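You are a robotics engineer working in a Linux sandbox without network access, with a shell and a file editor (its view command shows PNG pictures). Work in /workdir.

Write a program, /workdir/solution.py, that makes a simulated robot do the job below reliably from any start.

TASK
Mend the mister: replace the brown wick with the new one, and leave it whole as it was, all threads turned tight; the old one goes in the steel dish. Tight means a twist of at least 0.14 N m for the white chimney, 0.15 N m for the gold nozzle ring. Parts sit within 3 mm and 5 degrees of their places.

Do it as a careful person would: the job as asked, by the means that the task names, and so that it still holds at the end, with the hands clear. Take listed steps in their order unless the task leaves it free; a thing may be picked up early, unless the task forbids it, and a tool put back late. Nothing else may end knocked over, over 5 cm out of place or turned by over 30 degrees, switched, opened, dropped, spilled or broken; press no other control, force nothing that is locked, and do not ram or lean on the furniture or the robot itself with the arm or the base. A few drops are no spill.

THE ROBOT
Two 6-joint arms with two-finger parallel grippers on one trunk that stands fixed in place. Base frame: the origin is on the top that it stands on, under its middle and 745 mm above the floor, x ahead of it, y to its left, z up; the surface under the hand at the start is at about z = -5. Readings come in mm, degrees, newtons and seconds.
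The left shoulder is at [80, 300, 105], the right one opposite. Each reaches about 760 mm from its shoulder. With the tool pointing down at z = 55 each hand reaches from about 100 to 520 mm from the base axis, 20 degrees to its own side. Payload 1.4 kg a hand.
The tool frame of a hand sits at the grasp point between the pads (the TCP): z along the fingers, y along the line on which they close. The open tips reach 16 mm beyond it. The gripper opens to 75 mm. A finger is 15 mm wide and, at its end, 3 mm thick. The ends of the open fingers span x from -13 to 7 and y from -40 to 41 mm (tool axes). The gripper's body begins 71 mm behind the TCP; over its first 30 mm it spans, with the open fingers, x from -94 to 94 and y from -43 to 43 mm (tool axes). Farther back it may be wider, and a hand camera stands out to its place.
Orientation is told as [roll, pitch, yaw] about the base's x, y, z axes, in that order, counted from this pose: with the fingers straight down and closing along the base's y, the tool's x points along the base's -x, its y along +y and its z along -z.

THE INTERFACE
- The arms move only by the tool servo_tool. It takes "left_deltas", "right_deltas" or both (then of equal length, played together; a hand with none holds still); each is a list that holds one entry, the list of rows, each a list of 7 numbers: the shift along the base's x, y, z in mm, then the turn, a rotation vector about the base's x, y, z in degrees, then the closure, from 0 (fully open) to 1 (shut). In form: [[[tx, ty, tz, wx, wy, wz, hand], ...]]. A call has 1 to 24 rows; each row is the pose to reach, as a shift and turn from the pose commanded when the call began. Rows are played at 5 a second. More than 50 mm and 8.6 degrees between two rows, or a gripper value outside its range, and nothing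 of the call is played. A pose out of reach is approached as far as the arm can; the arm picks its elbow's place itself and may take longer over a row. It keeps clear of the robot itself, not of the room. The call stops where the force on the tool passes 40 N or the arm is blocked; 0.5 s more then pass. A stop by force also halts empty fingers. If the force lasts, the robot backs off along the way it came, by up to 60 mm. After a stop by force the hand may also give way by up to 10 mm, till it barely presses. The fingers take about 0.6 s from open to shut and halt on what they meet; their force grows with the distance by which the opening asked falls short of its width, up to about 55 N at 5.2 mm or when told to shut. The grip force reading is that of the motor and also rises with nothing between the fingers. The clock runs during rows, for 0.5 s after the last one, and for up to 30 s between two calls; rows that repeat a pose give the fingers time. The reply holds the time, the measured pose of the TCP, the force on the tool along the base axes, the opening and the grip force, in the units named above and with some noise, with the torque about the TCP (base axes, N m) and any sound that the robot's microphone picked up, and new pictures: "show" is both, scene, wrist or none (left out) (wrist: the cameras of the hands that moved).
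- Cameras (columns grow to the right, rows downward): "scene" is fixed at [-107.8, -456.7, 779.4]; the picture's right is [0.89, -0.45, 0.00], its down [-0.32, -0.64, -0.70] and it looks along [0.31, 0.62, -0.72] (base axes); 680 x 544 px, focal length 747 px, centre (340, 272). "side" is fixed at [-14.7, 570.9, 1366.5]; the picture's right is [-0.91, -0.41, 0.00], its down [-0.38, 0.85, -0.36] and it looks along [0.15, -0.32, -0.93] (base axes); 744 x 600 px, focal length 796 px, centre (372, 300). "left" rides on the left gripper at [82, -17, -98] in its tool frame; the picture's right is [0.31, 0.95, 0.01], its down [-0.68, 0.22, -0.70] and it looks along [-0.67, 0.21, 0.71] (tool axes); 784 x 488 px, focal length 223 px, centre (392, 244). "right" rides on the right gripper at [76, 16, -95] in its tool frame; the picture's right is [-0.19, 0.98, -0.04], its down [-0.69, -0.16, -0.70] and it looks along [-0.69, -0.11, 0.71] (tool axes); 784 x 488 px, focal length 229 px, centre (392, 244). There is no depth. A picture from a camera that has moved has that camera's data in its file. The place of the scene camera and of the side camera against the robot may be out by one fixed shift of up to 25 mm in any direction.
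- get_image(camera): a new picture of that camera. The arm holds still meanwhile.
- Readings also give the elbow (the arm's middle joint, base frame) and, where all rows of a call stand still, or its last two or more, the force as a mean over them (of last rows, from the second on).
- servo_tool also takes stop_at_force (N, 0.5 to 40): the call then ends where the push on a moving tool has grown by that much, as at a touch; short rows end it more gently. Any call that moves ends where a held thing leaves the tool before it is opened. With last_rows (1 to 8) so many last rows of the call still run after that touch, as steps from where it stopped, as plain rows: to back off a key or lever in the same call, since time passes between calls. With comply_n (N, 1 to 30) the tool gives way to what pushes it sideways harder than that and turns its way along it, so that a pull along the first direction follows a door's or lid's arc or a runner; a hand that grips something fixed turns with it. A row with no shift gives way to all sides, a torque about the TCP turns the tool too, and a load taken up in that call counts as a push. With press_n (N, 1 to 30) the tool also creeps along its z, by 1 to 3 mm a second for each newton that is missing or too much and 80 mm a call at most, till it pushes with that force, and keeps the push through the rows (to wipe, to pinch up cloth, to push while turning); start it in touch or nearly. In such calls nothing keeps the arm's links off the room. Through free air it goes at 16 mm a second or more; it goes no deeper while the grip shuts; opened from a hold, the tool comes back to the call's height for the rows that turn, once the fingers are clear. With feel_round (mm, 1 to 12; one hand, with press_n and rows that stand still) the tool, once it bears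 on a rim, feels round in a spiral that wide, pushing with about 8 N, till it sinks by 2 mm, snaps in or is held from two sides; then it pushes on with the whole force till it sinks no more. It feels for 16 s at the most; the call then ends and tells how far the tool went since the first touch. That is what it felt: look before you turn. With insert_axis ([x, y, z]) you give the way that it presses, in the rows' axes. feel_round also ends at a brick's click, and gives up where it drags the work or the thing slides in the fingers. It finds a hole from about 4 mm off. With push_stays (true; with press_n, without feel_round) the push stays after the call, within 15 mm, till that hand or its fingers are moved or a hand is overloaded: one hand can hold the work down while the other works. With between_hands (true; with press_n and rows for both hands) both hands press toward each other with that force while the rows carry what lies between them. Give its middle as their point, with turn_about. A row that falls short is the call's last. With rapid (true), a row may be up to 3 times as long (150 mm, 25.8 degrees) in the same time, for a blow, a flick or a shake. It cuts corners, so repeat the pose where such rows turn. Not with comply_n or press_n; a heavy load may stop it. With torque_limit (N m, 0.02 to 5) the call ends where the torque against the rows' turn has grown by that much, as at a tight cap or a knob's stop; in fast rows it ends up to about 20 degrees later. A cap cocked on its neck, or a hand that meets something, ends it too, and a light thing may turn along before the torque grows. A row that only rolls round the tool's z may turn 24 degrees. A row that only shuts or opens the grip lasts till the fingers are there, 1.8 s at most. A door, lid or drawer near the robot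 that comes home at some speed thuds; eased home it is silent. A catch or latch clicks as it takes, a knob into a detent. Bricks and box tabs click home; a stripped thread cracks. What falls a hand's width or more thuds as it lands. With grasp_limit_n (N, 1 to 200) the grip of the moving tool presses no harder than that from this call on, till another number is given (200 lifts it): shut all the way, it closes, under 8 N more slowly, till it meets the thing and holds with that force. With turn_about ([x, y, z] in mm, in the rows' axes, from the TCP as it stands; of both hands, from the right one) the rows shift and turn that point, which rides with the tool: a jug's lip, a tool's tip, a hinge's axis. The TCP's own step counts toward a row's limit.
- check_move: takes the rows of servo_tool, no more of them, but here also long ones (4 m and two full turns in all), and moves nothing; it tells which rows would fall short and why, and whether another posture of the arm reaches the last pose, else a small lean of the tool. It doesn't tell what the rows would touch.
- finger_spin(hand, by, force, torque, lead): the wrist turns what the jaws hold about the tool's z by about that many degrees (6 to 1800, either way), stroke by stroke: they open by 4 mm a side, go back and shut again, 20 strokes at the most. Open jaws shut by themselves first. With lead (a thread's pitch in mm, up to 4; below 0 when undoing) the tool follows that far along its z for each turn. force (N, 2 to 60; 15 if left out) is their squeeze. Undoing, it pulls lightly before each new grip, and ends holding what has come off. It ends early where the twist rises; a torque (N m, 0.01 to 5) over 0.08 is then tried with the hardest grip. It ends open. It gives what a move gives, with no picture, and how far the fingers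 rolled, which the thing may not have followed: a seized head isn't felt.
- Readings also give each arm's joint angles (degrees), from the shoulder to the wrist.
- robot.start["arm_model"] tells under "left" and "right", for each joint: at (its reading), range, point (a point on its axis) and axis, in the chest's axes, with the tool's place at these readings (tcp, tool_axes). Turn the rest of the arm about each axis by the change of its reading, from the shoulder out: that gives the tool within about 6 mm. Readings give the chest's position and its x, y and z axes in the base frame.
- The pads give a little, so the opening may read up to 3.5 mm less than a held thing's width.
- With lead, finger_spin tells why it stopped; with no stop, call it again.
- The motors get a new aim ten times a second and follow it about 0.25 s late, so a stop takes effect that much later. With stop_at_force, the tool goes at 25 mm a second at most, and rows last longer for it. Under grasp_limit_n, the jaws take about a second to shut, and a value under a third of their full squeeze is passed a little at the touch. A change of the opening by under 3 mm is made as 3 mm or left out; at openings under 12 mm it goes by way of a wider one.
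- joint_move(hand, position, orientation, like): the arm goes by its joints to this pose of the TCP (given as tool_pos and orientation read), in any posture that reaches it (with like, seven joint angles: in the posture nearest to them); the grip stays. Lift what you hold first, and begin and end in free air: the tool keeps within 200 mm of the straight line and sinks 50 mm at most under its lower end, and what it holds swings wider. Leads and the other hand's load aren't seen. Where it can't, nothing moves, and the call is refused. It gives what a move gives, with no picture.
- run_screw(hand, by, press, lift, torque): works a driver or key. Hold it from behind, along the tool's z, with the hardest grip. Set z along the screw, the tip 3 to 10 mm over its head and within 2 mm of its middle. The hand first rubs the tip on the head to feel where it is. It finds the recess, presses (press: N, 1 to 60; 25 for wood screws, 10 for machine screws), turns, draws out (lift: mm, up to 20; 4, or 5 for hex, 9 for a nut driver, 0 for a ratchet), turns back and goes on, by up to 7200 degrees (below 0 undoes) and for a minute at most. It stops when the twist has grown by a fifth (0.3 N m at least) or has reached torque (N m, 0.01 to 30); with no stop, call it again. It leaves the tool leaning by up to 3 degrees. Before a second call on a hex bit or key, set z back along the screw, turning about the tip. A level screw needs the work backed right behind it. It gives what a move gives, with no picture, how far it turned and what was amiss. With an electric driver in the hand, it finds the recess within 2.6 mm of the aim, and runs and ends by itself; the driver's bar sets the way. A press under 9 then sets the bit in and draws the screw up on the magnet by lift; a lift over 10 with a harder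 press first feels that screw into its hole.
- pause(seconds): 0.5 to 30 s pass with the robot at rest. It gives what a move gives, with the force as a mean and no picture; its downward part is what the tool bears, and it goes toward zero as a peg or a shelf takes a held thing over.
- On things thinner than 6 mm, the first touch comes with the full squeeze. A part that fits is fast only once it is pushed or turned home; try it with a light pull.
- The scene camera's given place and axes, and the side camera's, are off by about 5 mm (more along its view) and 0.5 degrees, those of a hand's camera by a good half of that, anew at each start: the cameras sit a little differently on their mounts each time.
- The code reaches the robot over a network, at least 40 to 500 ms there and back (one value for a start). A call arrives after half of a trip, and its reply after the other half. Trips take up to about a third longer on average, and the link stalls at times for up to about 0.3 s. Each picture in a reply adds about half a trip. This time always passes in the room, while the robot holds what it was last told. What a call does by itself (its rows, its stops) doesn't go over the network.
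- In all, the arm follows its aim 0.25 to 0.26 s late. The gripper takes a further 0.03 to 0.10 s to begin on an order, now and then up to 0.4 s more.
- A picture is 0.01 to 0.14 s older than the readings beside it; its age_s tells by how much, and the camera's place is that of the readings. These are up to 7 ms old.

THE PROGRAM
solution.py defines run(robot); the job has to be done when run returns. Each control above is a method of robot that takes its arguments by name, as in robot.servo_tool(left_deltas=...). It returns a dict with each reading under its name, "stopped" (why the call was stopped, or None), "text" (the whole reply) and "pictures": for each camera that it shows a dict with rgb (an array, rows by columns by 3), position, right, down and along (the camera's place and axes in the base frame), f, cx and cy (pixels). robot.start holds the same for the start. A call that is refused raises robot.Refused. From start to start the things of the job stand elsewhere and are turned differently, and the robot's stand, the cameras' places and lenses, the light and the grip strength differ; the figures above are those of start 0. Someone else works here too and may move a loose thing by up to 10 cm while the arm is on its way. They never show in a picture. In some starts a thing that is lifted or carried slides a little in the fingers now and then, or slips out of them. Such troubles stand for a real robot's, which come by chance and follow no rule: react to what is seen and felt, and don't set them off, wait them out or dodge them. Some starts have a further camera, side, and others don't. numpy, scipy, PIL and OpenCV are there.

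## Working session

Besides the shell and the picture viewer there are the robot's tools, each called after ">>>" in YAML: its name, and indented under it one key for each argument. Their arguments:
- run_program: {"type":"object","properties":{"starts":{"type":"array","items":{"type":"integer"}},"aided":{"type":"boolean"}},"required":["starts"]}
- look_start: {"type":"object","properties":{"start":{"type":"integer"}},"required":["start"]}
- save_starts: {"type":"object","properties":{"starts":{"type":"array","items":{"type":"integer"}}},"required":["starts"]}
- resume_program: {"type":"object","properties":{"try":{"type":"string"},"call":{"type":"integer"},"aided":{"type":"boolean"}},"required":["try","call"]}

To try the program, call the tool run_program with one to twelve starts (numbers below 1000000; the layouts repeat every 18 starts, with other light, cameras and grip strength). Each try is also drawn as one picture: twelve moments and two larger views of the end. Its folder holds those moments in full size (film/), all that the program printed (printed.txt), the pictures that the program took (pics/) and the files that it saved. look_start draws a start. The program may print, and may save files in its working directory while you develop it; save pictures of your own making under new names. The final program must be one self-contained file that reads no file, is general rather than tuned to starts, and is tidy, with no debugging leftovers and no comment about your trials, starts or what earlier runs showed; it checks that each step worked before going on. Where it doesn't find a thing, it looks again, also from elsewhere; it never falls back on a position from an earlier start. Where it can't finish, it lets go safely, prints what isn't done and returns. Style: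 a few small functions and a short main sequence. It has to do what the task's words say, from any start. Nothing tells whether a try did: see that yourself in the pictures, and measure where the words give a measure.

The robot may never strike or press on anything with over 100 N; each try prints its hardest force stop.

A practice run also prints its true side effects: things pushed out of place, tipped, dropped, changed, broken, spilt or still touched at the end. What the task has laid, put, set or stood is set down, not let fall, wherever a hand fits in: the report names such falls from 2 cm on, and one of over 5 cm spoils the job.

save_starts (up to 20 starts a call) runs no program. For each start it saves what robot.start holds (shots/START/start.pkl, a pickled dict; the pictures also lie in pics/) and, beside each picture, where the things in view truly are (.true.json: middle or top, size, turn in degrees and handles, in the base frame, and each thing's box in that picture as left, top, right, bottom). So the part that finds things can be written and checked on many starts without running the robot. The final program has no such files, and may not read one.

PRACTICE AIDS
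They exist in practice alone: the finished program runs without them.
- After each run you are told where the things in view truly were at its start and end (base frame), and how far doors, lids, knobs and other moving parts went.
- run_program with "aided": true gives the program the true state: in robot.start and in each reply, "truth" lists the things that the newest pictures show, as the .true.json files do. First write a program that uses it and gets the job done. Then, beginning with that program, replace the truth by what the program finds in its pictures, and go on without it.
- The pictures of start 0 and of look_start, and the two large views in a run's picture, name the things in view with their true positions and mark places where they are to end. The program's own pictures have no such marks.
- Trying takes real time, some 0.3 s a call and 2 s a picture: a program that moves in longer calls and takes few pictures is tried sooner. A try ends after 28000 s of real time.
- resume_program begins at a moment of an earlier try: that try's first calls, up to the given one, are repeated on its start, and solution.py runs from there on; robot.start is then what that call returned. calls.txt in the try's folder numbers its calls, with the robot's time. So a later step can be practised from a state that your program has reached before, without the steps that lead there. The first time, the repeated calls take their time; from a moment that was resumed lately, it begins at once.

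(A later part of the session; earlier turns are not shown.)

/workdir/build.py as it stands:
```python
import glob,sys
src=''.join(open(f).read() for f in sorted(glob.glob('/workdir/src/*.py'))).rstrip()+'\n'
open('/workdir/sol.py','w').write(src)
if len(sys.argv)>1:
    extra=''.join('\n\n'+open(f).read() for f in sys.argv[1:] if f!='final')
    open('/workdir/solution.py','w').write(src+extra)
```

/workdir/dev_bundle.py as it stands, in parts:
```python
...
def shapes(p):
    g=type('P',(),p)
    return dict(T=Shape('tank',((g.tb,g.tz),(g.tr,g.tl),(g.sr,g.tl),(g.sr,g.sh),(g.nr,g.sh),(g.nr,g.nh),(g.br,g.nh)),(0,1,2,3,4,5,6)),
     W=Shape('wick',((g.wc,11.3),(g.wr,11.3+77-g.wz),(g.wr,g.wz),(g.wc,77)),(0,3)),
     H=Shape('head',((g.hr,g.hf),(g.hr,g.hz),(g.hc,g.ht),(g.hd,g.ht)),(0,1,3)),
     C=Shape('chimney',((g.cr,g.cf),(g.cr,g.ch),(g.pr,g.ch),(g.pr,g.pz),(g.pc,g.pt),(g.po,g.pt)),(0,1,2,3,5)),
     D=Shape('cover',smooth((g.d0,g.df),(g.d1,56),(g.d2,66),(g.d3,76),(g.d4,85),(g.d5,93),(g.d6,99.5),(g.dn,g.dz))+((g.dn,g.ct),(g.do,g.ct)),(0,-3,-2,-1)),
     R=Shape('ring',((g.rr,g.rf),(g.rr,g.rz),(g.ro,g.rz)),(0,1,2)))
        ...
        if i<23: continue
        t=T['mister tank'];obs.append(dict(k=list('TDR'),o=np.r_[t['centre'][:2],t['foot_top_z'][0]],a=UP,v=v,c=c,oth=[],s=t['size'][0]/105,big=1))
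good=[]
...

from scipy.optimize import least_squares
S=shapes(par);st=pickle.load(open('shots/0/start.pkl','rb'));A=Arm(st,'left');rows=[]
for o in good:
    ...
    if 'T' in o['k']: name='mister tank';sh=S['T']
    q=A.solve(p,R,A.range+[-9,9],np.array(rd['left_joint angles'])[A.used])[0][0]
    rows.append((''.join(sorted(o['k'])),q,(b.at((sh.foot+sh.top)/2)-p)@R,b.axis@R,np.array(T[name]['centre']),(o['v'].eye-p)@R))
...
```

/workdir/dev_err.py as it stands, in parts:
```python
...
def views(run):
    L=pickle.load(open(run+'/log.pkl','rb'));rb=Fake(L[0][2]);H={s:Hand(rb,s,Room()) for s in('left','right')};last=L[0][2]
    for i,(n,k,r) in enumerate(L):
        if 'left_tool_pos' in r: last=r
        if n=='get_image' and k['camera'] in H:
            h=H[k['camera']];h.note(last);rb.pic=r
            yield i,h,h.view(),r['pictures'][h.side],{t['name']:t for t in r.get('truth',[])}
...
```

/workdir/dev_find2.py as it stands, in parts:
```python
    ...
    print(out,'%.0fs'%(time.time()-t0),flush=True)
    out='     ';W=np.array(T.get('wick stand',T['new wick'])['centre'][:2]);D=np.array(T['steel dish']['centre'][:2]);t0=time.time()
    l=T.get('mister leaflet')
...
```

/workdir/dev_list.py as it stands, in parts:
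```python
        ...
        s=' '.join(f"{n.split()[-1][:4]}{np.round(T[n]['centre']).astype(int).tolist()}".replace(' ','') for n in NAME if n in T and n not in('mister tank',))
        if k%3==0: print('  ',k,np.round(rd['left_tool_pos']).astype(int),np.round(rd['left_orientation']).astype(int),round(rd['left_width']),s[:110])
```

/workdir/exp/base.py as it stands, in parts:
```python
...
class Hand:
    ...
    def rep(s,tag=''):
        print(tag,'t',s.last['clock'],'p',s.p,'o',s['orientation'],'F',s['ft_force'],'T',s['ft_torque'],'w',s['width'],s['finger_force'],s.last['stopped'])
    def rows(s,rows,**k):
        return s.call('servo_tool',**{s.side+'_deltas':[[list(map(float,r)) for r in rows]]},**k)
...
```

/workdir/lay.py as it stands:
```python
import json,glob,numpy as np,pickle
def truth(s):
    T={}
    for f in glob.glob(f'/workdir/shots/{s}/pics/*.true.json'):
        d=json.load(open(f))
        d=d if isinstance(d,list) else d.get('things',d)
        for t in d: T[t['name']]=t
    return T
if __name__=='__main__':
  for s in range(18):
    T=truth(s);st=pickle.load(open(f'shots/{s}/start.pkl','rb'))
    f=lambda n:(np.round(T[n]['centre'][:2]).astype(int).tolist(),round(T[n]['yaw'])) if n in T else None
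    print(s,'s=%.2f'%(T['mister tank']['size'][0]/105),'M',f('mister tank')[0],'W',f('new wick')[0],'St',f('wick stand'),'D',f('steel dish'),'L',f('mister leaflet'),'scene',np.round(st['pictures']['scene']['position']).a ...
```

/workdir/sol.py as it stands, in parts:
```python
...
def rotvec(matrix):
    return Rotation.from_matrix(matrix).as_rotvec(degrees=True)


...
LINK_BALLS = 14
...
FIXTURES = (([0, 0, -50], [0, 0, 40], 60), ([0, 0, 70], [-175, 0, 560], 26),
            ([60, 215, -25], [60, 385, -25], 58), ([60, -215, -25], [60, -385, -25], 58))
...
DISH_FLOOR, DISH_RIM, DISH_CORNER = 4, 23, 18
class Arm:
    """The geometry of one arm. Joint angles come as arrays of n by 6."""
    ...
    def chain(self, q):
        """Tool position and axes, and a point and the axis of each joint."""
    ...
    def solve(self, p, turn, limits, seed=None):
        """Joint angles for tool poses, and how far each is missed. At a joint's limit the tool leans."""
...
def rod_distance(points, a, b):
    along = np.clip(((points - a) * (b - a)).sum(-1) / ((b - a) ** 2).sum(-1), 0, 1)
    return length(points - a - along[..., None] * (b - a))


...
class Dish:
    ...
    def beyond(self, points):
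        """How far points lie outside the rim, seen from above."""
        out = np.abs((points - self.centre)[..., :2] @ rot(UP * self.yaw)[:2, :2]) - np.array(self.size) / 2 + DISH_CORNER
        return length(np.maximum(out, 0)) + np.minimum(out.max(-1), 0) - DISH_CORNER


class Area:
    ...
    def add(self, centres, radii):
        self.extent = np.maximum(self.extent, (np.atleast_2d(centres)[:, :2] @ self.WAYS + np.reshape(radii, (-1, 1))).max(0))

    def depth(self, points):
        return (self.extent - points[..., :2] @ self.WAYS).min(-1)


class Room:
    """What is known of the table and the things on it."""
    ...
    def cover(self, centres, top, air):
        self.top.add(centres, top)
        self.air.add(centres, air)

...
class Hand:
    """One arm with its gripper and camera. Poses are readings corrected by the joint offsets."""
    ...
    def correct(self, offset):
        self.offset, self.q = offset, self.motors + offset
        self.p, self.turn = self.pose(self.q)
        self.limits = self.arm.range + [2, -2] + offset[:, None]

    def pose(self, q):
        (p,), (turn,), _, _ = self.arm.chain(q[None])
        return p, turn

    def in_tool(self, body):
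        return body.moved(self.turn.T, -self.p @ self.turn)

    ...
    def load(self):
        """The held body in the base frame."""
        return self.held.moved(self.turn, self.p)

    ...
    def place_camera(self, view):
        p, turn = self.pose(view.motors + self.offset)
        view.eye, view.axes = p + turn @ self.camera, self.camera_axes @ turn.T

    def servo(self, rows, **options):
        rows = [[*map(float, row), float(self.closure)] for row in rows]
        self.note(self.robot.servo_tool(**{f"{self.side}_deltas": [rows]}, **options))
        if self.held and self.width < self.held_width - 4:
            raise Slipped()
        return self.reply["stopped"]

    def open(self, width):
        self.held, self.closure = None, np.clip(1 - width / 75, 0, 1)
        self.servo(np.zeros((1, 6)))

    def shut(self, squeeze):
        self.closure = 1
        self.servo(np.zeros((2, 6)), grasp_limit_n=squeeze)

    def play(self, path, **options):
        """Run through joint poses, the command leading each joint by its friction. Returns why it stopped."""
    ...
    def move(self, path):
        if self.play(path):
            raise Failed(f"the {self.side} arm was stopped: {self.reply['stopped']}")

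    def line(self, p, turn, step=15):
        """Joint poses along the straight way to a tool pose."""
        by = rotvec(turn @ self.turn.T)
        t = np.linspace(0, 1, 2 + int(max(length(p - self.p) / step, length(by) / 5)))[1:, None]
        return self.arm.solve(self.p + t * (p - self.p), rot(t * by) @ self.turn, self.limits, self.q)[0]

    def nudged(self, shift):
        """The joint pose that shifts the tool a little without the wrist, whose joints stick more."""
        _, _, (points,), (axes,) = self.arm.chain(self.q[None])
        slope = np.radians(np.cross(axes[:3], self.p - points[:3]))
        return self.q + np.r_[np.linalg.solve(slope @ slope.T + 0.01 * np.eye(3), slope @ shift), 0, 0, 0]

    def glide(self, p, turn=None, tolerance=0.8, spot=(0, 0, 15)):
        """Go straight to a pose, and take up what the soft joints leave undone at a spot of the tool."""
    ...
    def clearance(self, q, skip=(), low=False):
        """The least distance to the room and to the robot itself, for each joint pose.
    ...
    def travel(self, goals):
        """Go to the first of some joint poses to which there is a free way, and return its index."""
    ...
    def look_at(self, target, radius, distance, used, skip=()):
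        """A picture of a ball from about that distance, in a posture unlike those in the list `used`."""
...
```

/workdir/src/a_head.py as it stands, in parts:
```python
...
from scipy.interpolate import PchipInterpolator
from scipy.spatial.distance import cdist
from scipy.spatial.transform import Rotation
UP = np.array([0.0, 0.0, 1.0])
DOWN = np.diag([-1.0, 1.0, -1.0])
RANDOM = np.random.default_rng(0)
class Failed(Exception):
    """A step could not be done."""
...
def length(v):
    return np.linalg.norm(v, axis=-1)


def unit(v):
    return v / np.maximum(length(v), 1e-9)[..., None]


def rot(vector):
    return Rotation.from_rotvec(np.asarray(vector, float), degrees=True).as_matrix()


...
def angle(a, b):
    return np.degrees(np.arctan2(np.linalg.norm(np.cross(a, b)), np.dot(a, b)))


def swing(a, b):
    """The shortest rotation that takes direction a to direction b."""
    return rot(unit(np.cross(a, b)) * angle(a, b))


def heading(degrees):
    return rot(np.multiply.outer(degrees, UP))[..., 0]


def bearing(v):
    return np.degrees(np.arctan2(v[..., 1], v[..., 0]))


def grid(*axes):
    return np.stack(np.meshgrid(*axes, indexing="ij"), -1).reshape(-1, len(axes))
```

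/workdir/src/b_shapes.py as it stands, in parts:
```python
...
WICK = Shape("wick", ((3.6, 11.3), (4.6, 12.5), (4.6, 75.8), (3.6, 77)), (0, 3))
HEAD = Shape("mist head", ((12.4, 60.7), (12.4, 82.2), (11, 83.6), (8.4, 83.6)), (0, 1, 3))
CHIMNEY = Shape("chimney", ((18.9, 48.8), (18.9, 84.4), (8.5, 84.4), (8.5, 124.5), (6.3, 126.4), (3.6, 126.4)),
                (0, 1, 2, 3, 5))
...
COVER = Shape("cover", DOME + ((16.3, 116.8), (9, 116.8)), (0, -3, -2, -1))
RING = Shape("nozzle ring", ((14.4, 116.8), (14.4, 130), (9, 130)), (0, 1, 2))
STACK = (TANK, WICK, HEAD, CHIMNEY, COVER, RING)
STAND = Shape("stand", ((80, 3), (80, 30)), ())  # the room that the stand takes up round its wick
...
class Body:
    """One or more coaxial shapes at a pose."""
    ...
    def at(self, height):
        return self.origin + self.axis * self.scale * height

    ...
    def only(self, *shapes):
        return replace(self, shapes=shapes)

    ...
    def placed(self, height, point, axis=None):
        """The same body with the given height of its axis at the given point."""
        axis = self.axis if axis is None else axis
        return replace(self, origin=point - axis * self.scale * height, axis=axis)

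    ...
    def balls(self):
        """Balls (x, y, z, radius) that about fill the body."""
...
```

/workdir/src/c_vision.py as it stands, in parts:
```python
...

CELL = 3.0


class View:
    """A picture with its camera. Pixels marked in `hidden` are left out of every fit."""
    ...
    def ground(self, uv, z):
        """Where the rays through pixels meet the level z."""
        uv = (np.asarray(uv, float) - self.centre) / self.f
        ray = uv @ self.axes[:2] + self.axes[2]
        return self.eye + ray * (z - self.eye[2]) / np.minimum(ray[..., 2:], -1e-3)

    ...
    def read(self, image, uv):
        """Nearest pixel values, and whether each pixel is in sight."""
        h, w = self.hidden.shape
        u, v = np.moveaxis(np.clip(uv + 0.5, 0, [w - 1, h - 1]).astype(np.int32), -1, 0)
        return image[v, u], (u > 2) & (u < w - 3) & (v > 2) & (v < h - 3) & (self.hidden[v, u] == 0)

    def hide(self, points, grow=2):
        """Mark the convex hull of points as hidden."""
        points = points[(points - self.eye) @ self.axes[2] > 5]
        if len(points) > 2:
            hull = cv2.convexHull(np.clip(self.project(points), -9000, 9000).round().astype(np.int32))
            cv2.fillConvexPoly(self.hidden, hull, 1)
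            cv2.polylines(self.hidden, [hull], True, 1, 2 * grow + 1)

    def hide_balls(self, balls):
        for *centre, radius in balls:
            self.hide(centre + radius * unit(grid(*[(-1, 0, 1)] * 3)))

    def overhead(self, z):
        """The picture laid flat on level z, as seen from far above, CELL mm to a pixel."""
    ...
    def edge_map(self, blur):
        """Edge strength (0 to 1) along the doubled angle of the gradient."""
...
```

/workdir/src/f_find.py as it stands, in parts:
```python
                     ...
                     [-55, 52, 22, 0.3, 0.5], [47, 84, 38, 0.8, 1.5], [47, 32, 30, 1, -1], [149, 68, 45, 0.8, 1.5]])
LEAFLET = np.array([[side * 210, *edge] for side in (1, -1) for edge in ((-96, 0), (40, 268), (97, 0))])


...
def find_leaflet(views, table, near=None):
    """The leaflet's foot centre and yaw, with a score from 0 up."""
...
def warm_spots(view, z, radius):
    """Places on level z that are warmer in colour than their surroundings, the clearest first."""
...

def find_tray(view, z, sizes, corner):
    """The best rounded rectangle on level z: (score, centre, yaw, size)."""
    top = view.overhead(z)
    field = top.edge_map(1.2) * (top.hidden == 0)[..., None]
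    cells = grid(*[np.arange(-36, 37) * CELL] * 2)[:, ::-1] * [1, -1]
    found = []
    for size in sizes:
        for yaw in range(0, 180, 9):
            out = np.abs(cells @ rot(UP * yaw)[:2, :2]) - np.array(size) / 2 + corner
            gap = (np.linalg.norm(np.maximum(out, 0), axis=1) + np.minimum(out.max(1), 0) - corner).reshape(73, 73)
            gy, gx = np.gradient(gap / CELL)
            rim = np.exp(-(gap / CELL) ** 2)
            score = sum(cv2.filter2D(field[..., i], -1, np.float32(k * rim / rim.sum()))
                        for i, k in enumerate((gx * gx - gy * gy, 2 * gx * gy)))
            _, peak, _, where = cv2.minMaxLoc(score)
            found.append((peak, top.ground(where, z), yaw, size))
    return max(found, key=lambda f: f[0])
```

```bash
cd /workdir && python3 - <<'EOF'
s=open('src/f_find.py').read()
s=s.replace('''LEAFLET = np.array([[side * 210, *edge] for side in (1, -1) for edge in ((-96, 0), (40, 268), (97, 0))])
''','')
s=s[:s.index('def find_tray')]
s+='''def find_dish(view, table):
    """The rounded rectangle that fits best on the level of the dish's rim: (score, dish)."""
    top = view.overhead(table + DISH_RIM - 2)
    field = top.edge_map(1.2) * (top.hidden == 0)[..., None]
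    cells = grid(*[np.arange(-36, 37) * CELL] * 2, [0])[:, [1, 0, 2]] * [1, -1, 1]
    found = []
    for *size, yaw in grid((138, 150, 162), (102, 117), range(0, 180, 9)):
        gap = Dish(0 * UP, yaw, size).beyond(cells).reshape(73, 73) / CELL
        gy, gx = np.gradient(gap)
        rim = np.exp(-gap ** 2)
        kernel = np.dstack([gx * gx - gy * gy, 2 * gx * gy]) * rim[..., None]
        score = sum(cv2.filter2D(field[..., i], -1, np.float32(kernel[..., i] / rim.sum())) for i in (0, 1))
        _, peak, _, where = cv2.minMaxLoc(score)
        agree = (cv2.getRectSubPix(field[..., 0], (73, 73), where) * kernel[..., 0]
                 + cv2.getRectSubPix(field[..., 1], (73, 73), where) * kernel[..., 1])
        side = ((bearing(cells @ rot(UP * yaw) / [*size, 1]) + 405) // 90 % 4).astype(int)
        weakest = (np.bincount(side, agree.ravel()) / np.bincount(side, rim.ravel())).min()
        found.append((0.6 * peak + 0.4 * weakest, Dish(top.ground(where, table + DISH_RIM - 2), yaw, size)))
    return max(found, key=lambda f: f[0])


def fit_thing(view, hand, name, radius=0):
    """Update the place of a standing thing from a picture, if it shows there; returns how far it moved."""
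    things = hand.room.things
    guess = things[name]
    others = [body for key, body in things.items() if key != name and STAND not in body.shapes
              and rod_distance(body.middle, view.eye, guess.middle) < 130] + ([hand.load] if hand.held else [])
    share, body = locate(view, guess, (5, 5, 2), 1.0, others, radius=radius)
    if share > FOUND:
        height = body.shapes[-1].foot
        things[name] = body.placed(height, body.at(height), UP)
        return length(things[name].origin - guess.origin)


def find_thing(hand, name):
    """Find a thing that may have been moved, looking from several sides if need be."""
    used = []
    for distance in (200, 260, 300, 260, 330):
        body = hand.room.things[name]
        view = hand.look_at(body.middle, 60, distance, used, [name])
        if fit_thing(view, hand, name) is not None or fit_thing(view, hand, name, 130) is not None:
            return
    raise Failed(f"the {name} is not to be seen")


# ---------------------------------------------------------------- exploring the table

def hide_robot(view, hands, own=None):
    for hand in hands:
        view.hide_balls(hand.balls(hand.q[None])[0, :8 if hand is own else None])
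        view.hide(hand.arm.base + grid([-45, 45], [-108, 108], [0, 15]))
        view.hide_balls([[*(hand.arm.base + 55 * UP), 50]])
    view.hide_balls([[0, 0, 15, 62], *np.c_[np.linspace(*FIXTURES[1][:2], 20), np.full(20, 29)]])
    return view


def hide_known(view, room):
    if room.leaflet:
        view.hide(room.leaflet[0] + LEAFLET @ room.leaflet[1].T, 8)
    for body in room.things.values():
        view.hide(body.only(*body.shapes[:1]).balls()[:, :3], 0)
        view.hide_balls(body.balls() + [0, 0, 0, 10])


def look_round(hand, views):
    """Yields the pictures at hand, then, one by one, new ones of the table all round."""
    yield list(views)
    used = []
    for way in (0, 70, -70, 140, -140, 35, -35, 180, 105, -105):
        target = hand.arm.base / 2 + [120, 0, 0] + 330 * heading(way * np.sign(-hand.arm.base[1]))
        views.append(hide_robot(hand.look_at(target, 120, 420, used), (hand, hand.other), hand))
        yield views[-1:]


def search(name, hand, views, propose, confirm):
    """Try the places that the pictures suggest for a thing, taking more pictures till one is confirmed."""
    spots, tried = [], []
    for batch in look_round(hand, views):
        for view in batch:
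            hide_known(view, hand.room)
            spots += propose(view)
        for _ in range(2):
            spots = [spot for spot in spots if all(length(spot[1] - place) > 50 for place in tried)]
            if spots:
                scores, places = (np.array(x) for x in zip(*spots))
                tried.append(places[((cdist(places, places) < 60) @ scores ** 3 + scores ** 3).argmax()])
                if confirm(tried[-1]):
                    return
    raise Failed(f"the {name} was not found")


def mister_spots(view):
    fits = [locate(view, Body(STACK, spot * [1, 1, 0] - 5 * UP, UP, scale), (10, 10, 8), 0.7, radius=20)
            for _, spot in warm_spots(view, 75, 52)[:3] for scale in (1.03, 1.11)]
    return [(share, body.origin) for share, body in fits if share > 0.5]


def fit_offsets(hand, looks, known, doubt):
    """Joint offsets, and the mister's place and scale, that agree best with looks at it from several postures."""
    motors = np.array([motor for motor, _ in looks])
    rays = np.array([(body.middle - hand.camera) / body.scale for _, body in looks])
    axes = np.array([body.axis for _, body in looks])

    def misfit(x):
        p, turn = hand.arm.chain(motors + x[:6])[:2]
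        middles = p + np.einsum("nij,nj->ni", turn, hand.camera + x[9] * rays)
        leans = np.degrees(np.einsum("nij,nj->ni", turn, axes)[:, :2])
        middle = replace(known, origin=x[6:9], scale=x[9]).middle
        return np.r_[(middles - middle).ravel(), 1.3 * leans.ravel(), x[:6] / 2.5,
                     (x[6:] - [*known.origin, known.scale]) / doubt]

    x = least_squares(misfit, np.r_[hand.offset, known.origin, known.scale], loss="soft_l1", f_scale=2).x
    return x[:6], replace(known, origin=x[6:9], scale=x[9]), np.abs(misfit(x)[:3 * len(looks)]).max()


def calibrate(hand, doubt):
    """Learn a hand's joint offsets from looks at the mister. Returns the pictures, or None if it is not there."""
    things, looks, views, used = hand.room.things, [], [], []
    known = things["mister"]
    for attempt in range(12):
        view = hand.look_at(things["mister"].middle, 70, 180 if looks else 280, used, ["mister"])
        slack = 12 if len(looks) < 2 else 5
        for radius in (20, 130):
            share, body = locate(view, things["mister"], (slack,) * 3, slack / 3, radius=radius)
            if share > FOUND:
                break
        else:
            if attempt > 1 and not looks:
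                return None
            continue
        views.append(hide_robot(view, (hand, hand.other), hand))
        looks.append((hand.motors, hand.in_tool(body)))
        offset, mister, misfit = fit_offsets(hand, looks, known, doubt)
        if misfit > 8 or length(mister.origin - known.origin) > 70:
            looks, known = looks[-1:], replace(known, origin=np.r_[body.origin[:2], known.origin[2]])
            offset, mister, misfit = fit_offsets(hand, looks, known, doubt)
        hand.correct(offset)
        things["mister"], hand.room.floor = mister, min(hand.room.floor, 100)
        if len(looks) == 6:
            return views


def place_leaflet(room, views, near=None):
    score, foot, yaw = find_leaflet(views, room.table, near)
    if score > 0.52:
        room.leaflet = foot, rot(UP * yaw)
    return score > 0.52


def meet_mister(hand, views, place):
    room = hand.room
    room.things["mister"] = Body(STACK, np.r_[place[:2], room.table], UP, 1.07)
    room.air.add(place, 170)
    looks = calibrate(hand, (25, 25, 4, 0.06))
    if not looks:
        del room.things["mister"]
        return False
    room.table = room.things["mister"].origin[2]
    room.cover(room.things["mister"].origin, 60, 170)
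    foot, axes = room.leaflet
    looks.append(hide_robot(hand.look_at(foot + axes @ [0, -30, 130], 170, 380, []), (hand, hand.other), hand))
    for view in looks:
        hand.place_camera(view)
    place_leaflet(room, looks, (foot, bearing(axes[:, 0])))
    room.cover(room.leaflet[0] + LEAFLET @ room.leaflet[1].T, -10, 0)
    views += looks
    return True


def meet_stand(hand, place):
    """The stand is confirmed by its wick, seen in one place from two sides."""
    room, used = hand.room, []
    scale = room.things["mister"].scale
    room.things["wick stand"] = Body((STAND, WICK), np.r_[place[:2], room.table - STAND.foot * scale], UP, scale)
    for _ in range(4):
        view = hand.look_at(room.things["wick stand"].at(45), 50, 190, used, ["wick stand"])
        if len(used) > 1 and fit_thing(view, hand, "wick stand") is not None:
            room.cover(room.things["wick stand"].origin, 20, 110)
            return True
        if fit_thing(view, hand, "wick stand", 90) is None and len(used) > 1:
            break
    del room.things["wick stand"]
    return False


def meet_dish(hand, place, view=None):
    room = hand.room
    view = hide_robot(view or hand.look_at(place, 80, 260, []), (hand, hand.other), hand)
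    hide_known(view, room)
    if hand.held:
        view.hide_balls(hand.load.balls())
    score, dish = find_dish(view, room.table)
    if score > 0.4 and length(dish.centre - place) < 160:
        room.dish = dish
        room.cover(dish.centre, 45, 120)
        return True
    return False


def explore(robot, hands):
    """Find the leaflet, the mister, the stand and the dish; returns the hand nearest to the mister."""
    room, pictures = hands[0].room, robot.start["pictures"]
    views = [hide_robot(View(picture), hands) for name, picture in pictures.items() if name not in ("left", "right")]
    place = max(sum(map(mister_spots, views), [(0, hands[0].p)]), key=lambda spot: spot[0])[1]
    views += [hide_robot(hand.view(pictures[hand.side]), hands, hand) for hand in hands]
    hand = min(hands, key=lambda hand: length(hand.arm.base - place))
    hand.rise()
    if not any(place_leaflet(room, views) for _ in look_round(hand, views)):
        raise Failed("the leaflet, which the arms have to keep clear of, was not found")
    room.floor = 165
    search("mister", hand, views, mister_spots, lambda place: meet_mister(hand, views, place))
    search("wick stand", hand, views, lambda view: [spot for spot in warm_spots(view, room.table + 10, 42) if spot[0] > 0.17],
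           lambda place: meet_stand(hand, place))
    search("dish", hand, views, lambda view: [(score, dish.centre) for score, dish in [find_dish(view, room.table)] if score > 0.25],
           lambda place: meet_dish(hand, place))
    room.floor = room.table
    return hand


'''
open('src/f_find.py','w').write(s)
s=open('src/a_head.py').read()
s=s.replace('from scipy.spatial.distance','from scipy.optimize import least_squares\nfrom scipy.spatial.distance')
open('src/a_head.py','w').write(s)
s=open('src/c_vision.py').read()
s=s.replace('CELL = 3.0\n','CELL = 3.0\nFOUND = 0.55  # the share of an outline that has to show\n')
open('src/c_vision.py','w').write(s)
EOF
cat > src/g_job.py <<'EOF'
# ---------------------------------------------------------------- taking and setting down

TIP = np.array([0.0, 0.0, 15.0])  # between the fingertips, in the tool frame


@dataclass(frozen=True)
class Grip:
    """How a part is handled; lengths at scale 1."""
    tips: float  # the height on the part to which the fingertips reach down
    width: float  # the part's width there
    squeeze: float
    tilts: tuple  # leans of the tool, the best first
    press: float = 0  # on a thread: the push that keeps the tank from turning along
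    proud: float = 0  # on a thread: how far above its seat the part rests before it is turned


GRIPS = {WICK: Grip(65.5, 9.2, 15, (30, 20, 10, 0, 40)),
         HEAD: Grip(65.5, 24.8, 25, (0, 15, 30)),
         CHIMNEY: Grip(64, 37.8, 200, (0, 12, 24), 16, 5),
         COVER: Grip(106.5, 32.6, 200, (25, 32)),
         RING: Grip(121.3, 28.8, 200, (0, 15, 30), 12, 2.7)}


def in_fingers(thing, tilt):
    """The top part of a thing as it should lie in the tool frame."""
    shape = thing.shapes[-1]
    return thing.only(shape).placed(GRIPS[shape].tips, TIP, rot([0, tilt, 0]) @ -UP)


def upright(held, turn, origin):
    """The tool pose nearest to `turn` that stands a held body upright at an origin."""
    turn = swing(turn @ held.axis, UP) @ turn
    return origin - turn @ held.origin, turn


def stances(hand, held, origin, rise, skip):
    """Ways to stand a held body at an origin: (cost, tool axes, joint pose `rise` higher), the best first."""
    turns = rot(UP * np.arange(0, 360, 10)[:, None]) @ upright(held, DOWN, origin)[1]
    (q, miss), (above, short) = (hand.arm.solve(origin - turns @ held.origin + up * UP, turns, hand.limits) for up in (0, rise))
    gaps = np.minimum(hand.clearance(q, skip, low=True), hand.clearance(above, skip, low=True))
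    cost = np.maximum(45 - gaps, 0) / 10 + short / 3 + (q[:, 5] / 70) ** 2 + length(above - hand.q) / 200
    return [(cost[i], turns[i], above[i]) for i in np.argsort(cost) if miss[i] < 0.5 and short[i] < 9 and gaps[i] > 8]


def depth_in(thing):
    """How far the top part of a thing has to rise to be clear of the rest."""
    *rest, shape = thing.shapes
    return thing.scale * (max([s.top for s in rest] + [shape.foot]) - shape.foot)


def grasps(hand, name):
    """Ways to take the top part of a thing: (cost, tool axes, joint pose above it, part in the tool frame)."""
    thing = hand.room.things[name]
    shape = thing.shapes[-1]
    rise = max(depth_in(thing), thing.scale * (shape.top - GRIPS[shape].tips)) + 14
    ways = [(cost + 1.2 * rank, turn, q, held) for rank, tilt in enumerate(GRIPS[shape].tilts) for held in [in_fingers(thing, tilt)]
            for cost, turn, q in stances(hand, held, thing.origin, rise, [name])]
    return sorted(ways, key=lambda way: way[0])


def open_for(hand, thing):
    hand.open(GRIPS[thing.shapes[-1]].width * thing.scale + 26)


def reach_for(hand, name):
    """Bring the open fingers round the top part of a thing; returns the part as it should lie in them."""
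    things = hand.room.things
    open_for(hand, things[name])
    for _ in range(4):
        ways = grasps(hand, name)
        _, turn, _, held = ways[hand.travel([way[2] for way in ways])]
        moved = fit_thing(hand.view(), hand, name)
        if moved is not None and moved < 15:
            p, turn = upright(held, turn, things[name].origin)
            hand.glide(np.r_[p[:2], hand.p[2]], turn, 2)
            hand.glide(p, turn, 2)
            return held
        find_thing(hand, name)
    raise Failed(f"the {name} could not be reached")


def clasp(hand, name, held):
    """Centre the fingers on the top part of a thing and shut them; returns whether they hold it."""
    things, turn = hand.room.things, hand.turn
    for _ in range(3):
        if fit_thing(hand.view(), hand, name) is None:
            return False
        p, turn = upright(held, turn, things[name].origin)
        miss = length(p - hand.p)
        hand.glide(p, turn)
        if miss < 4:
            break
    grip = GRIPS[held.shapes[0]]
    hand.shut(grip.squeeze)
    return -4 < hand.width - grip.width * held.scale < 2.5


def pull_off(hand, name):
    """Lift the clasped top part clear of the rest of a thing."""
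    things = hand.room.things
    thing = things.pop(name)
    part = hand.in_tool(thing.only(thing.shapes[-1]))
    hand.held, hand.held_width = replace(part, origin=part.origin * [1, 0, 1], axis=unit(part.axis * [1, 0, 1])), hand.width
    if thing.shapes[:-1]:
        things[name] = thing.only(*thing.shapes[:-1])
    hand.move(hand.line(hand.p + (depth_in(thing) + 22) * UP, hand.turn, 5))


def take(hand, name):
    for _ in range(3):
        if clasp(hand, name, reach_for(hand, name)):
            return pull_off(hand, name)
        let_go(hand)
    raise Failed(f"the fingers did not get hold of the {name}")


def let_go(hand, rise=40):
    hand.open(min(hand.width + 24, 75))
    hand.move(hand.line(hand.p + rise * UP, hand.turn, 10))


def fit_held(hand, view):
    """Update how the held part lies in the fingers."""
    firm, slid = (locate(view, hand.load, slack, lean, axes=hand.turn) for slack, lean in (((1.5, 0.7, 1.5), 1.5), ((6, 1, 6), 8)))
    share, body = slid if slid[0] > firm[0] + 0.08 else firm
    if share > 0.4:
        hand.held = hand.in_tool(body)


def lower(hand, p, turn):
    """Go down to a pose and a little beyond, till the load bears on something. Returns the way left to the pose."""
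    start, lag = hand.p[2], 0.0
    for _ in range(60):
        z = hand.p[2]
        step = np.clip(min(z - p[2] - 5, start - z - 8), 2.5, 10)
        stopped = hand.play(hand.line(np.r_[p[:2], z - step], turn, 2.6), stop_at_force=12)
        lag = max(0.8 * lag + min(step - z + hand.p[2], 2.5), 0)
        if lag > 3.3 or hand.p[2] < p[2] - 8:
            break
    if not stopped:
        hand.play([hand.nudged(0.7 * lag * UP)])
    return hand.p[2] - p[2]


def parking_places(hand):
    """Origins for the held part on free table, the best first."""
    room, held = hand.room, hand.held
    spots = hand.arm.base + grid(*[np.arange(-420, 421, 15)] * 2, [room.table])
    out, radius = length(spots - hand.arm.base), held.shapes[0].radius * held.scale
    gaps = np.minimum(np.min([room.distance(spots + z * UP) for z in (10, 80)], 0), room.dish.beyond(spots)) - radius
    cost = (np.maximum(70 - gaps, 0) + 0.12 * length(spots - room.things["mister"].origin) + 0.15 * np.abs(out - 260)
            + 2 * np.maximum(radius - room.top.depth(spots), 0))
    spots = [spots[i] for i in np.argsort(cost) if gaps[i] > 20 and room.top.depth(spots[i]) > radius - 15]
    return [spot - held.shapes[0].foot * held.scale * UP for spot in spots[:400:5]]


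def park(hand):
    """Stand the held part on the table."""
    for origin in parking_places(hand):
        ways = stances(hand, hand.held, origin, 30, [])
        if ways and ways[0][0] < 4:
            break
    else:
        raise Failed("there is no room to set a part down")
    turn = ways[hand.travel([way[2] for way in ways])][1]
    fit_held(hand, hand.view())
    p, turn = upright(hand.held, turn, origin)
    hand.glide(p + 8 * UP, turn, 3)
    lower(hand, p, turn)
    shape = hand.held.shapes[0]
    hand.room.things[shape.name] = part = hand.load.placed(shape.foot, hand.load.foot, UP)
    let_go(hand, part.top[2] - hand.p[2] + 35)


def put_on(hand):
    """Bring the held part to its place on the mister, without letting go."""
    things, shape = hand.room.things, hand.held.shapes[0]
    whole = things["mister"].only(*things["mister"].shapes, shape)
    clear, proud = depth_in(whole), GRIPS[shape].proud * whole.scale
    for _ in range(4):
        find_thing(hand, "mister")
        ways = stances(hand, hand.held, things["mister"].origin, clear + 16, ["mister"])
        turn = ways[hand.travel([way[2] for way in ways])][1]
        for gap in (9, 4):
            view = hand.view()
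            fit_held(hand, view)
            fit_thing(view, hand, "mister")
            p, turn = upright(hand.held, turn, things["mister"].origin)
            hand.glide(p + (clear + gap) * UP, turn, spot=hand.held.foot)
        left = lower(hand, p + proud * UP, turn)
        if left < 3.5:
            things["mister"] = things["mister"].only(*whole.shapes)
            return
        hand.move(hand.line(p + (clear + 20) * UP, turn, 5))
    raise Failed(f"the {shape.name} does not go on")


def ways_into_dish(hand):
    """Tool poses that hold the wick about level and low over the dish's floor, the best first."""
    room, held, n = hand.room, hand.held, 6000
    turns = rot(UP * RANDOM.uniform(-180, 180, (n, 1))) @ rot(RANDOM.normal(0, 38, (n, 3)) * [1, 1, 0]) @ DOWN
    halves = turns @ (held.top - held.middle)
    fall = np.abs(halves[:, 2]) + np.maximum(RANDOM.normal(0, 12, n), 0)
    middles = np.c_[room.dish.centre[:2] + RANDOM.normal(0, 18, (n, 2)), room.table + DISH_FLOOR + 5 + fall]
    inside = -np.maximum(room.dish.beyond(middles + halves), room.dish.beyond(middles - halves))
    p = middles - turns @ held.middle
    p, turns, fall, inside = (x[(inside > 14) & (fall < 40)] for x in (p, turns, fall, inside))
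    (q, miss), (above, short) = (hand.arm.solve(p + up * UP, turns, hand.limits) for up in (0, 45))
    gaps = np.minimum(hand.clearance(q, low=True), hand.clearance(above))
    fingers = hand.balls(q)[:, LINK_BALLS:LINK_BALLS + 8] @ [0, 0, 1, -1] - room.table - DISH_FLOOR
    cost = (np.maximum(fall, 11) + 0.8 * np.maximum(18 - gaps, 0) + 0.3 * np.maximum(30 - inside, 0) + short
            + np.maximum(6 - fingers.min(1), 0))
    return [(p[i], turns[i], above[i]) for i in np.argsort(cost) if miss[i] < 0.5 and gaps[i] > 5 and fingers[i].min() > 0]


def lay_in_dish(hand):
    room = hand.room
    if not any(meet_dish(hand, room.dish.centre) for _ in range(4)):
        raise Failed("the dish is not to be seen")
    fit_held(hand, hand.view())
    ways, centre = ways_into_dish(hand), room.dish.centre
    p, turn, _ = ways[hand.travel([way[2] for way in ways])]
    if meet_dish(hand, centre, hand.view()):
        p = p + (room.dish.centre - centre) * [1, 1, 0]
    hand.glide(p + 10 * UP, turn, 3)
    lower(hand, p + 4 * UP, turn)
    hand.open(hand.width + 12)
    hand.move(hand.line(hand.p + 60 * UP, hand.turn, 8))


# ---------------------------------------------------------------- threads

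TIGHT = 0.34  # N m as read, which includes the wrist's friction


def stroke_range(hand, held):
    """The tool's axes at the clockwise end of the widest free turn about the mister, and that turn's size."""
    origin = hand.room.things["mister"].origin
    turns = rot(UP * (bearing(origin - hand.arm.base) + np.arange(-130, 131, 5))[:, None]) @ DOWN
    q, miss = hand.arm.solve(origin - turns @ held.origin, turns, hand.limits + [6, -6] * np.eye(6)[5, :, None])
    free = (miss < 0.5) & (hand.clearance(q, ["mister"]) > 18)
    runs = [(min(np.argmin(np.r_[free[i:], False]) - 1, 36), i) for i in range(len(free))]
    steps, first = max(runs, key=lambda run: (run[0], -abs(run[1] + run[0] / 2 - 26)))
    if steps < 8:
        raise Failed("there is no room to turn the hand")
    return turns[first], 5 * steps


def spin(hand, by, **options):
    """Turn the tool about the vertical through its fingertips."""
    turns = rot(UP * np.linspace(0, by, 2 + int(abs(by) / 8))[1:, None]) @ hand.turn
    return hand.play(hand.arm.solve(hand.p + hand.turn @ TIP - turns @ TIP, turns, hand.limits, hand.q)[0], **options)


def regrip(hand, turn):
    """Open, swing back to the given axes and clasp the mister's top part anew."""
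    things = hand.room.things
    held = in_fingers(things["mister"], 0)
    for _ in range(3):
        open_for(hand, things["mister"])
        p = upright(held, turn, things["mister"].origin)[0]
        hand.move(hand.line(p + 2 * UP, hand.turn))
        middle = bearing(p - hand.arm.base)
        now, then = ((bearing(-axes[:, 0]) - middle + 180) % 360 - 180 for axes in (hand.turn, turn))
        spin(hand, then - now)
        hand.glide(p, turn, 2)
        if clasp(hand, "mister", held):
            return
        let_go(hand)
        reach_for(hand, "mister")
    raise Failed(f"the fingers did not get hold of the {held.shapes[0].name}")


def bear_down(hand, press):
    hand.servo(np.zeros((3, 6)), press_n=press)


def unscrew(hand):
    """Undo the mister's top part and lift it off."""
    held = reach_for(hand, "mister")
    shape, (start, size) = held.shapes[0], stroke_range(hand, in_fingers(held, 0))
    for turned in range(size, 2000, size):
        regrip(hand, start)
        bear_down(hand, GRIPS[shape].press)
        spin(hand, size, press_n=GRIPS[shape].press)
        if turned >= 880:
            return pull_off(hand, "mister")
    raise Failed(f"the {shape.name} does not come off")


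def screw_down(hand):
    """Turn the mister's top part till it is tight."""
    held = in_fingers(hand.room.things["mister"], 0)
    shape, (end, size) = held.shapes[0], stroke_range(hand, held)
    press, snug = GRIPS[shape].press, False
    for _ in range(0, 2200, size):
        regrip(hand, rot(UP * size) @ end)
        bear_down(hand, press)
        if not snug:
            snug = spin(hand, -size, press_n=press, torque_limit=0.12)
            continue
        for _ in range(min(size // 6, 12)):
            spin(hand, -6, press_n=press + 5)
            if hand.read("ft_torque")[2] > TIGHT:
                return
        snug = hand.read("ft_torque")[2] > 0.2
    raise Failed(f"the {shape.name} does not get tight")


# ---------------------------------------------------------------- the job

def take_off(hand, shape):
    if GRIPS[shape].press:
        unscrew(hand)
    else:
        take(hand, "mister")
    if shape is WICK:
        lay_in_dish(hand)
    else:
        park(hand)


def fit(hand, shape):
    name = "wick stand" if shape is WICK else shape.name
    worker = hand
    open_for(hand, hand.room.things[name])
    if not grasps(hand, name):
        hand.rise()
        worker = hand.other
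        worker.rise()
        calibrate(worker, (2, 2, 2, 0.005))
    take(worker, name)
    put_on(worker)
    if GRIPS[shape].press:
        screw_down(worker)
    let_go(worker, hand.room.things["mister"].top[2] - worker.p[2] + 35)
    if worker is not hand:
        worker.rise()


def run(robot):
    room = Room()
    left, right = hands = [Hand(robot, side, room) for side in ("left", "right")]
    left.other, right.other = right, left
    hand = explore(robot, hands)
    for shape in reversed(STACK[1:]):
        take_off(hand, shape)
    for shape in STACK[1:]:
        fit(hand, shape)
    hand.rise()
EOF
cat > exp/dbg.py <<'EOF'
import pickle, time, traceback, os, zlib
np.set_printoptions(precision=1, suppress=True, linewidth=200)
LOG = []; TRUE = {}; OUT = []; STATE = {}
def say(*a): OUT.append('%4d %5.0f ' % (len(LOG) - 1, STATE.get('clock', 0)) + ' '.join(str(x) for x in a))
class Logged:
    def __init__(s, r): s.r = r; s.start = r.start; s.Refused = r.Refused; s.keep('start', {}, r.start)
    def keep(s, n, k, r):
        LOG.append((n, k, {a: b for a, b in r.items() if a != 'arm_model' or n == 'start'}))
        STATE['clock'] = r.get('clock', STATE.get('clock', 0))
        for t in r.get('truth', []) or []: TRUE[t['name']] = dict(t, i=len(LOG) - 1)
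        odd = [l for l in r.get('text', '').split('\n') if l.strip() and not l.startswith(('left_', 'right_', 'chest', 'clock', 'left joints', 'right joints'))]
        if r.get('stopped') or any(w in ' '.join(odd) for w in ('sound', 'heard', 'thud', 'crack', 'click', 'short')): say('      !', r.get('stopped'), '|', ' '.join(odd)[:230] if not r.get('stopped') or 'sound' in ' '.join(odd) else '')
    def __getattr__(s, n):
        def f(**k):
            r = getattr(s.r, n)(**k); s.keep(n, k, r); return r
        return f
NAMES = {'mister': 'mister tank', 'wick stand': 'new wick', 'mist head': 'black mist head', 'chimney': 'white chimney', 'cover': 'wooden cover', 'nozzle ring': 'gold nozzle ring'}
def tr(name):
    t = TRUE.get(NAMES.get(name, name))
    return '' if not t else 'T%s t%s y%s%s' % (np.array(t['centre']), t.get('tilt'), t['yaw'], '' if t['i'] == len(LOG) - 1 else ' old')
def wrap(name, after=None, before=None, owner=None):
    g = globals(); f = getattr(owner, name) if owner else g[name]
    def w(*a, **k):
        if before: say(name, before(*a, **k))
        r = f(*a, **k)
        if after: say('  ', name, after(r, *a, **k))
        return r
    setattr(owner, name, w) if owner else g.__setitem__(name, w)
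FITS = []
_locate = locate
def locate(view, guess, *a, **k):
    r = _locate(view, guess, *a, **k); STATE['share'] = r[0]; STATE.setdefault('shares', []).append(round(float(r[0]), 2))
    FITS.append((view.i, view.eye, view.axes, view.hidden.copy() if not FITS or FITS[-1][0] != view.i else None, guess, a, k, r)); return r
_vi = View.__init__
def vi(s, p): _vi(s, p); s.i = len(LOG) - 1
View.__init__ = vi
def ft(h): return 'F%s Tz%.2f w%.1f' % (h.read('ft_force'), h.read('ft_torque')[2], h.width)
def mid(b, name): return b.only(b.shapes[0] if name == 'mister' else b.shapes[-1]).middle
def tip(h): return h.p + h.turn @ TIP
wrap('fit_thing', lambda r, v, h, n, radius=0: '%s r%d %.2f moved %s at %s %s' % (n, radius, STATE['share'], r if r is None else round(r, 1), mid(h.room.things[n], n), tr(n)))
wrap('fit_held', lambda r, h, v: '%s %s tool %s ax %s world %s %s' % (h.held.shapes[0].name, STATE['shares'][-2:], h.held.middle, np.degrees(h.held.axis[:2]), h.load.middle, tr(h.held.shapes[0].name if h.held.shapes[0] is not WICK else 'new wick' if 'wick stand' in h.room.things and len(h.room.things['wick stand'].shapes) == 1 else 'brown wick')))
wrap('fit_offsets', lambda r, h, looks, *a: '%d %.2f off %s at %s s %.3f misfit %.1f %s s %.3f' % (len(looks), STATE['share'], r[0], mid(r[1], 'mister'), r[1].scale, r[2], tr('mister'), TRUE.get('mister tank', {'size': [0]})['size'][0] / 105))
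wrap('find_leaflet', lambda r, *a: '%.2f %s %d %s' % (r[0], r[1], r[2], tr('mister leaflet')))
_fd = find_dish
def find_dish(v, t): r = _fd(v, t); STATE['dish'] = r; return r
wrap('meet_dish', lambda r, h, p, v=None: '%s at %s: %.2f %s %s %s %s' % (r, p, STATE['dish'][0], STATE['dish'][1].centre, STATE['dish'][1].yaw, np.array(STATE['dish'][1].size), tr('steel dish')))
wrap('meet_stand', None, lambda h, p: p)
wrap('meet_mister', None, lambda h, v, p: p)
wrap('take_off', None, lambda h, s: s.name + ' ==========')
wrap('fit', None, lambda h, s: s.name + ' ==========')
wrap('reach_for', lambda r, h, n: 'q %s tilt %.0f gap %.0f' % (h.q.round(), angle(r.axis, -UP), h.clearance(h.q[None], [n], True)[0]))
wrap('clasp', lambda r, h, n, held: '%s %s miss %s' % (r, ft(h), h.in_tool(h.room.things[n]).at(GRIPS[held.shapes[0]].tips) - TIP))
wrap('spin', lambda r, h, by, **k: '%d %s %s tip %s' % (by, k.get('press_n', ''), ft(h), tip(h)) if k else '')
wrap('stroke_range', lambda r, *a: r[1])
_lower = lower
def lower(h, p, turn):
    steps = []; play = h.play
    def pl(*a, **k):
        r = play(*a, **k); steps.append('%.1f(%.1f)%+.0f' % (h.p[2] - p[2], length((h.p - p)[:2]), h.read('ft_force')[2])); return r
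    h.play = pl
    try: return _lower(h, p, turn)
    finally: del h.play; say('   lower', ' '.join(steps))
_run = run
def run(robot):
    t0 = time.process_time()
    try: _run(Logged(robot)); say('END')
    except Exception: say('EXC', traceback.format_exc()[-900:])
    finally:
        open('dbg.txt', 'w').write('\n'.join(l for l in OUT if not l.endswith('spin ')) + '\n')
        for i, (n, k, r) in enumerate(LOG):
            for c in r.get('pictures', {}).values(): c['png'] = cv2.imencode('.png', np.asarray(c.pop('rgb'), np.uint8))[1]
        def plain(x):
            if isinstance(x, Body): return ('B', [s.name for s in x.shapes], x.origin, x.axis, x.scale)
            if isinstance(x, (list, tuple)): return [plain(y) for y in x]
            if isinstance(x, dict): return {a: plain(b) for a, b in x.items()}
            if isinstance(x, np.ndarray) and x.dtype == np.uint8: return cv2.imencode('.png', x)[1]
            return x
        pickle.dump((LOG, plain(FITS)), open('log.pkl', 'wb'))
        print(OUT[-1][-400:], 'cpu %.0f' % (time.process_time() - t0), 'pics', sum(n == 'get_image' for n, _, _ in LOG))
EOF
python3 build.py exp/dbg.py && python3 -c "import solution"
```

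```text
(no output)
```

```bash
cd /workdir && cat > dev_plan.py <<'EOF'
"""Planning check on a perfect kinematic fake robot with perfect vision."""
import sys,pickle,time,traceback
import sol
from sol import *
from lay import truth
np.set_printoptions(precision=1,suppress=True,linewidth=200)
class Fake:
    def __init__(s,st):
        s.start=st;s.r={k:v for k,v in st.items() if k not in('pictures',)};s.arm={k:Arm(st,k) for k in('left','right')};s.n=0;s.w=None;s.rows=0
    def get_image(s,camera): s.n+=1;return s.start
    def servo_tool(s,**k):
        side='left' if 'left_deltas' in k else 'right';rows=np.array(k[side+'_deltas'][0]);A=s.arm[side];r=s.r=dict(s.r);s.rows+=len(rows)
        assert len(rows)<=24
        z=np.vstack([np.zeros(7),rows]);R=rot(z[:,3:6]);assert length(np.diff(z[:,:3],axis=0)).max()<50 and length(rotvec(R[1:]@R[:-1].transpose(0,2,1))).max()<8.6,'row'
        p0=np.array(r[side+'_tool_pos']);R0=Rotation.from_euler('xyz',r[side+'_orientation'],degrees=True).as_matrix()@DOWN
        q=np.array(r[side+'_joint angles'])[A.used]
        for row in rows[::3].tolist()+[rows[-1]]: q=A.solve(p0+row[:3],rot(row[3:6])@R0,A.range,q)[0][0]
        (p,),(T,),_,_=A.chain(q[None]);r[side+'_tool_pos']=p;r[side+'_orientation']=Rotation.from_matrix(T@DOWN).as_euler('xyz',degrees=True)
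        r[side+'_joint angles']=np.insert(q,2,0);r[side+'_width']=75*(1-rows[-1][6]) if rows[-1][6]<1 else s.w
        r['stopped']='tq' if 'torque_limit' in k else None;r[side+'_ft_torque']=[0,0,1];return r
def go(s,jit=0):
    T=truth(s);st=pickle.load(open(f'shots/{s}/start.pkl','rb'));rb=Fake(st);out=[];rng=np.random.default_rng(s+jit)
    Hand.FRICTION=np.zeros(6)
    def explore(robot,hands):
        room=hands[0].room;t=T['mister tank'];sc=t['size'][0]/105;o=np.r_[t['centre'][:2],t['foot_top_z'][0]];room.table=room.floor=o[2]
        room.things['mister']=Body(STACK,o,UP,sc);room.cover(o,60,170)
        w=np.r_[T['new wick']['centre'][:2],o[2]-3*sc];room.things['wick stand']=Body((STAND,WICK),w,UP,sc);room.cover(w,20,110)
        d=T['steel dish'];room.dish=Dish(np.r_[d['centre'][:2],o[2]+21],d['yaw'],d['size'][:2]);room.cover(room.dish.centre,45,120)
        l=T.get('mister leaflet',{'centre':[-194,-256],'yaw':100});room.leaflet=(np.r_[l['centre'][:2],o[2]],rot(UP*l['yaw']));room.cover(room.leaflet[0]+LEAFLET@room.leaflet[1].T,-10,0)
        h=min(hands,key=lambda h:length(h.arm.base-o));h.rise();out.append(h.side[0]);return h
    sol.explore=explore;sol.fit_thing=lambda *a:0.0;sol.fit_held=lambda *a:None;sol.meet_dish=lambda *a:True
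    sol.calibrate=lambda *a:out.append('OTHER')
    Hand.view=lambda h:None
    def lower(h,p,turn):
        h.move(h.line(p,turn));out.append('\n   %s@%s g%.0f'%(h.held.shapes[0].name[:6],h.load.foot[:2].round(),h.clearance(h.q[None],['mister'],True)[0])+(' fall%.0f'%(h.load.middle[2]-h.room.table-13) if h.held.shapes[0] is WICK else ''));return 0
    sol.lower=lower
    def cl(h,n,held):
        rb.w=GRIPS[held.shapes[0]].width*held.scale;x='[t%.0f g%.0f]'%(angle(held.axis,-UP),h.clearance(h.q[None],[n],True)[0])
        if out[-1]!=x: out.append(x)
        return clasp(h,n,held)
    sol.clasp=cl
    def sr(*a): r=stroke_range(*a);out.append('R%d'%r[1]);return r
    sol.stroke_range=sr
    t0=time.time()
    try: run(rb)
    except Exception: out.append(traceback.format_exc()[-600:])
    print(s,' '.join(out).replace('\n   ','| '),'rows',rb.rows,'%.0fs'%(time.time()-t0),flush=True)
for s in sys.argv[1:]: go(int(s))
EOF
export OMP_NUM_THREADS=1; (python3 dev_plan.py 0 2 > o1.txt 2>&1 &  python3 dev_plan.py 8 1 > o2.txt 2>&1; wait); cat o1.txt o2.txt
```

```text
0 l R180 [t0 g107] [t0 g106] | nozzle@[270. 150.] g39 [t25 g76] | cover@[270. 285.] g50 R180 [t0 g75] | chimne@[315.  60.] g46 [t0 g63] | mist h@[285. -45.] g40 [t30 g68] | wick@[265. 535.] g21 fall16 [t30 g37] | wick@[179.  45.] g66 fall31 [t0 g36] | mist h@[179.  45.] g74 [t0 g44] | chimne@[179.  45.] g87 R180 [t0 g79] [t25 g50] | cover@[179.  45.] g55 [t0 g36] | nozzle@[179.  45.] g97 R180 [t0 g105] rows 1412 6s
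2 l R180 [t0 g103] [t0 g102] [t0 g101] [t0 g102] | nozzle@[150.  45.] g37 [t25 g76] | cover@[480.  75.] g70 R180 [t0 g43] [t0 g44] [t0 g43] | chimne@[285.  45.] g40 [t0 g60] | mist h@[345. 285.] g40 [t30 g48] | wick@[791.  70.] g21 fall19 [t30 g47] | wick@[339. 163.] g50 fall33 [t0 g34] | mist h@[339. 163.] g61 [t0 g37] | chimne@[339. 163.] g53 R180 [t0 g43] [t0 g44] [t25 g60] | cover@[339. 163.] g24 [t0 g37] | nozzle@[339. 163.] g88 R180 [t0 g101] [t0 g102] rows 1438 6s
8 l R180 [t0 g61] [t0 g60] [t0 g61] [t0 g60] | nozzle@[195. 195.] g30 [t25 g55] | cover@[225. 300.] g42 R180 [t0 g44] [t0 g43] [t0 g44] [t0 g43] | chimne@[315. 390.] g30 [t0 g46] | mist h@[195. 135.] g17 [t30 g52] | wick@[266. 510.] g13 fall13 [t20 g13] | wick@[112.  81.] g49 fall34 [t0 g8] | mist h@[112.  81.] g53 [t0 g29] | chimne@[112.  81.] g50 R180 [t0 g25] [t0 g24] [t25 g44] | cover@[112.  81.] g28 [t0 g30] | nozzle@[112.  81.] g58 R180 [t0 g42] rows 1569 8s
1 l R180 [t0 g86] | nozzle@[285. 165.] g40 [t25 g50] | cover@[180. 105.] g48 R180 [t0 g86] | chimne@[405. 210.] g52 [t0 g69] | mist h@[420. 345.] g40 [t30 g52] | wick@[615. 310.] g16 fall14 [t30 g27] | wick@[295. 314.] g46 fall38 [t0 g26] | mist h@[295. 314.] g69 [t0 g51] | chimne@[295. 314.] g69 R180 [t0 g87] [t25 g50] | cover@[295. 314.] g50 [t0 g40] | nozzle@[295. 314.] g63 R180 [t0 g87] rows 1441 6s
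```

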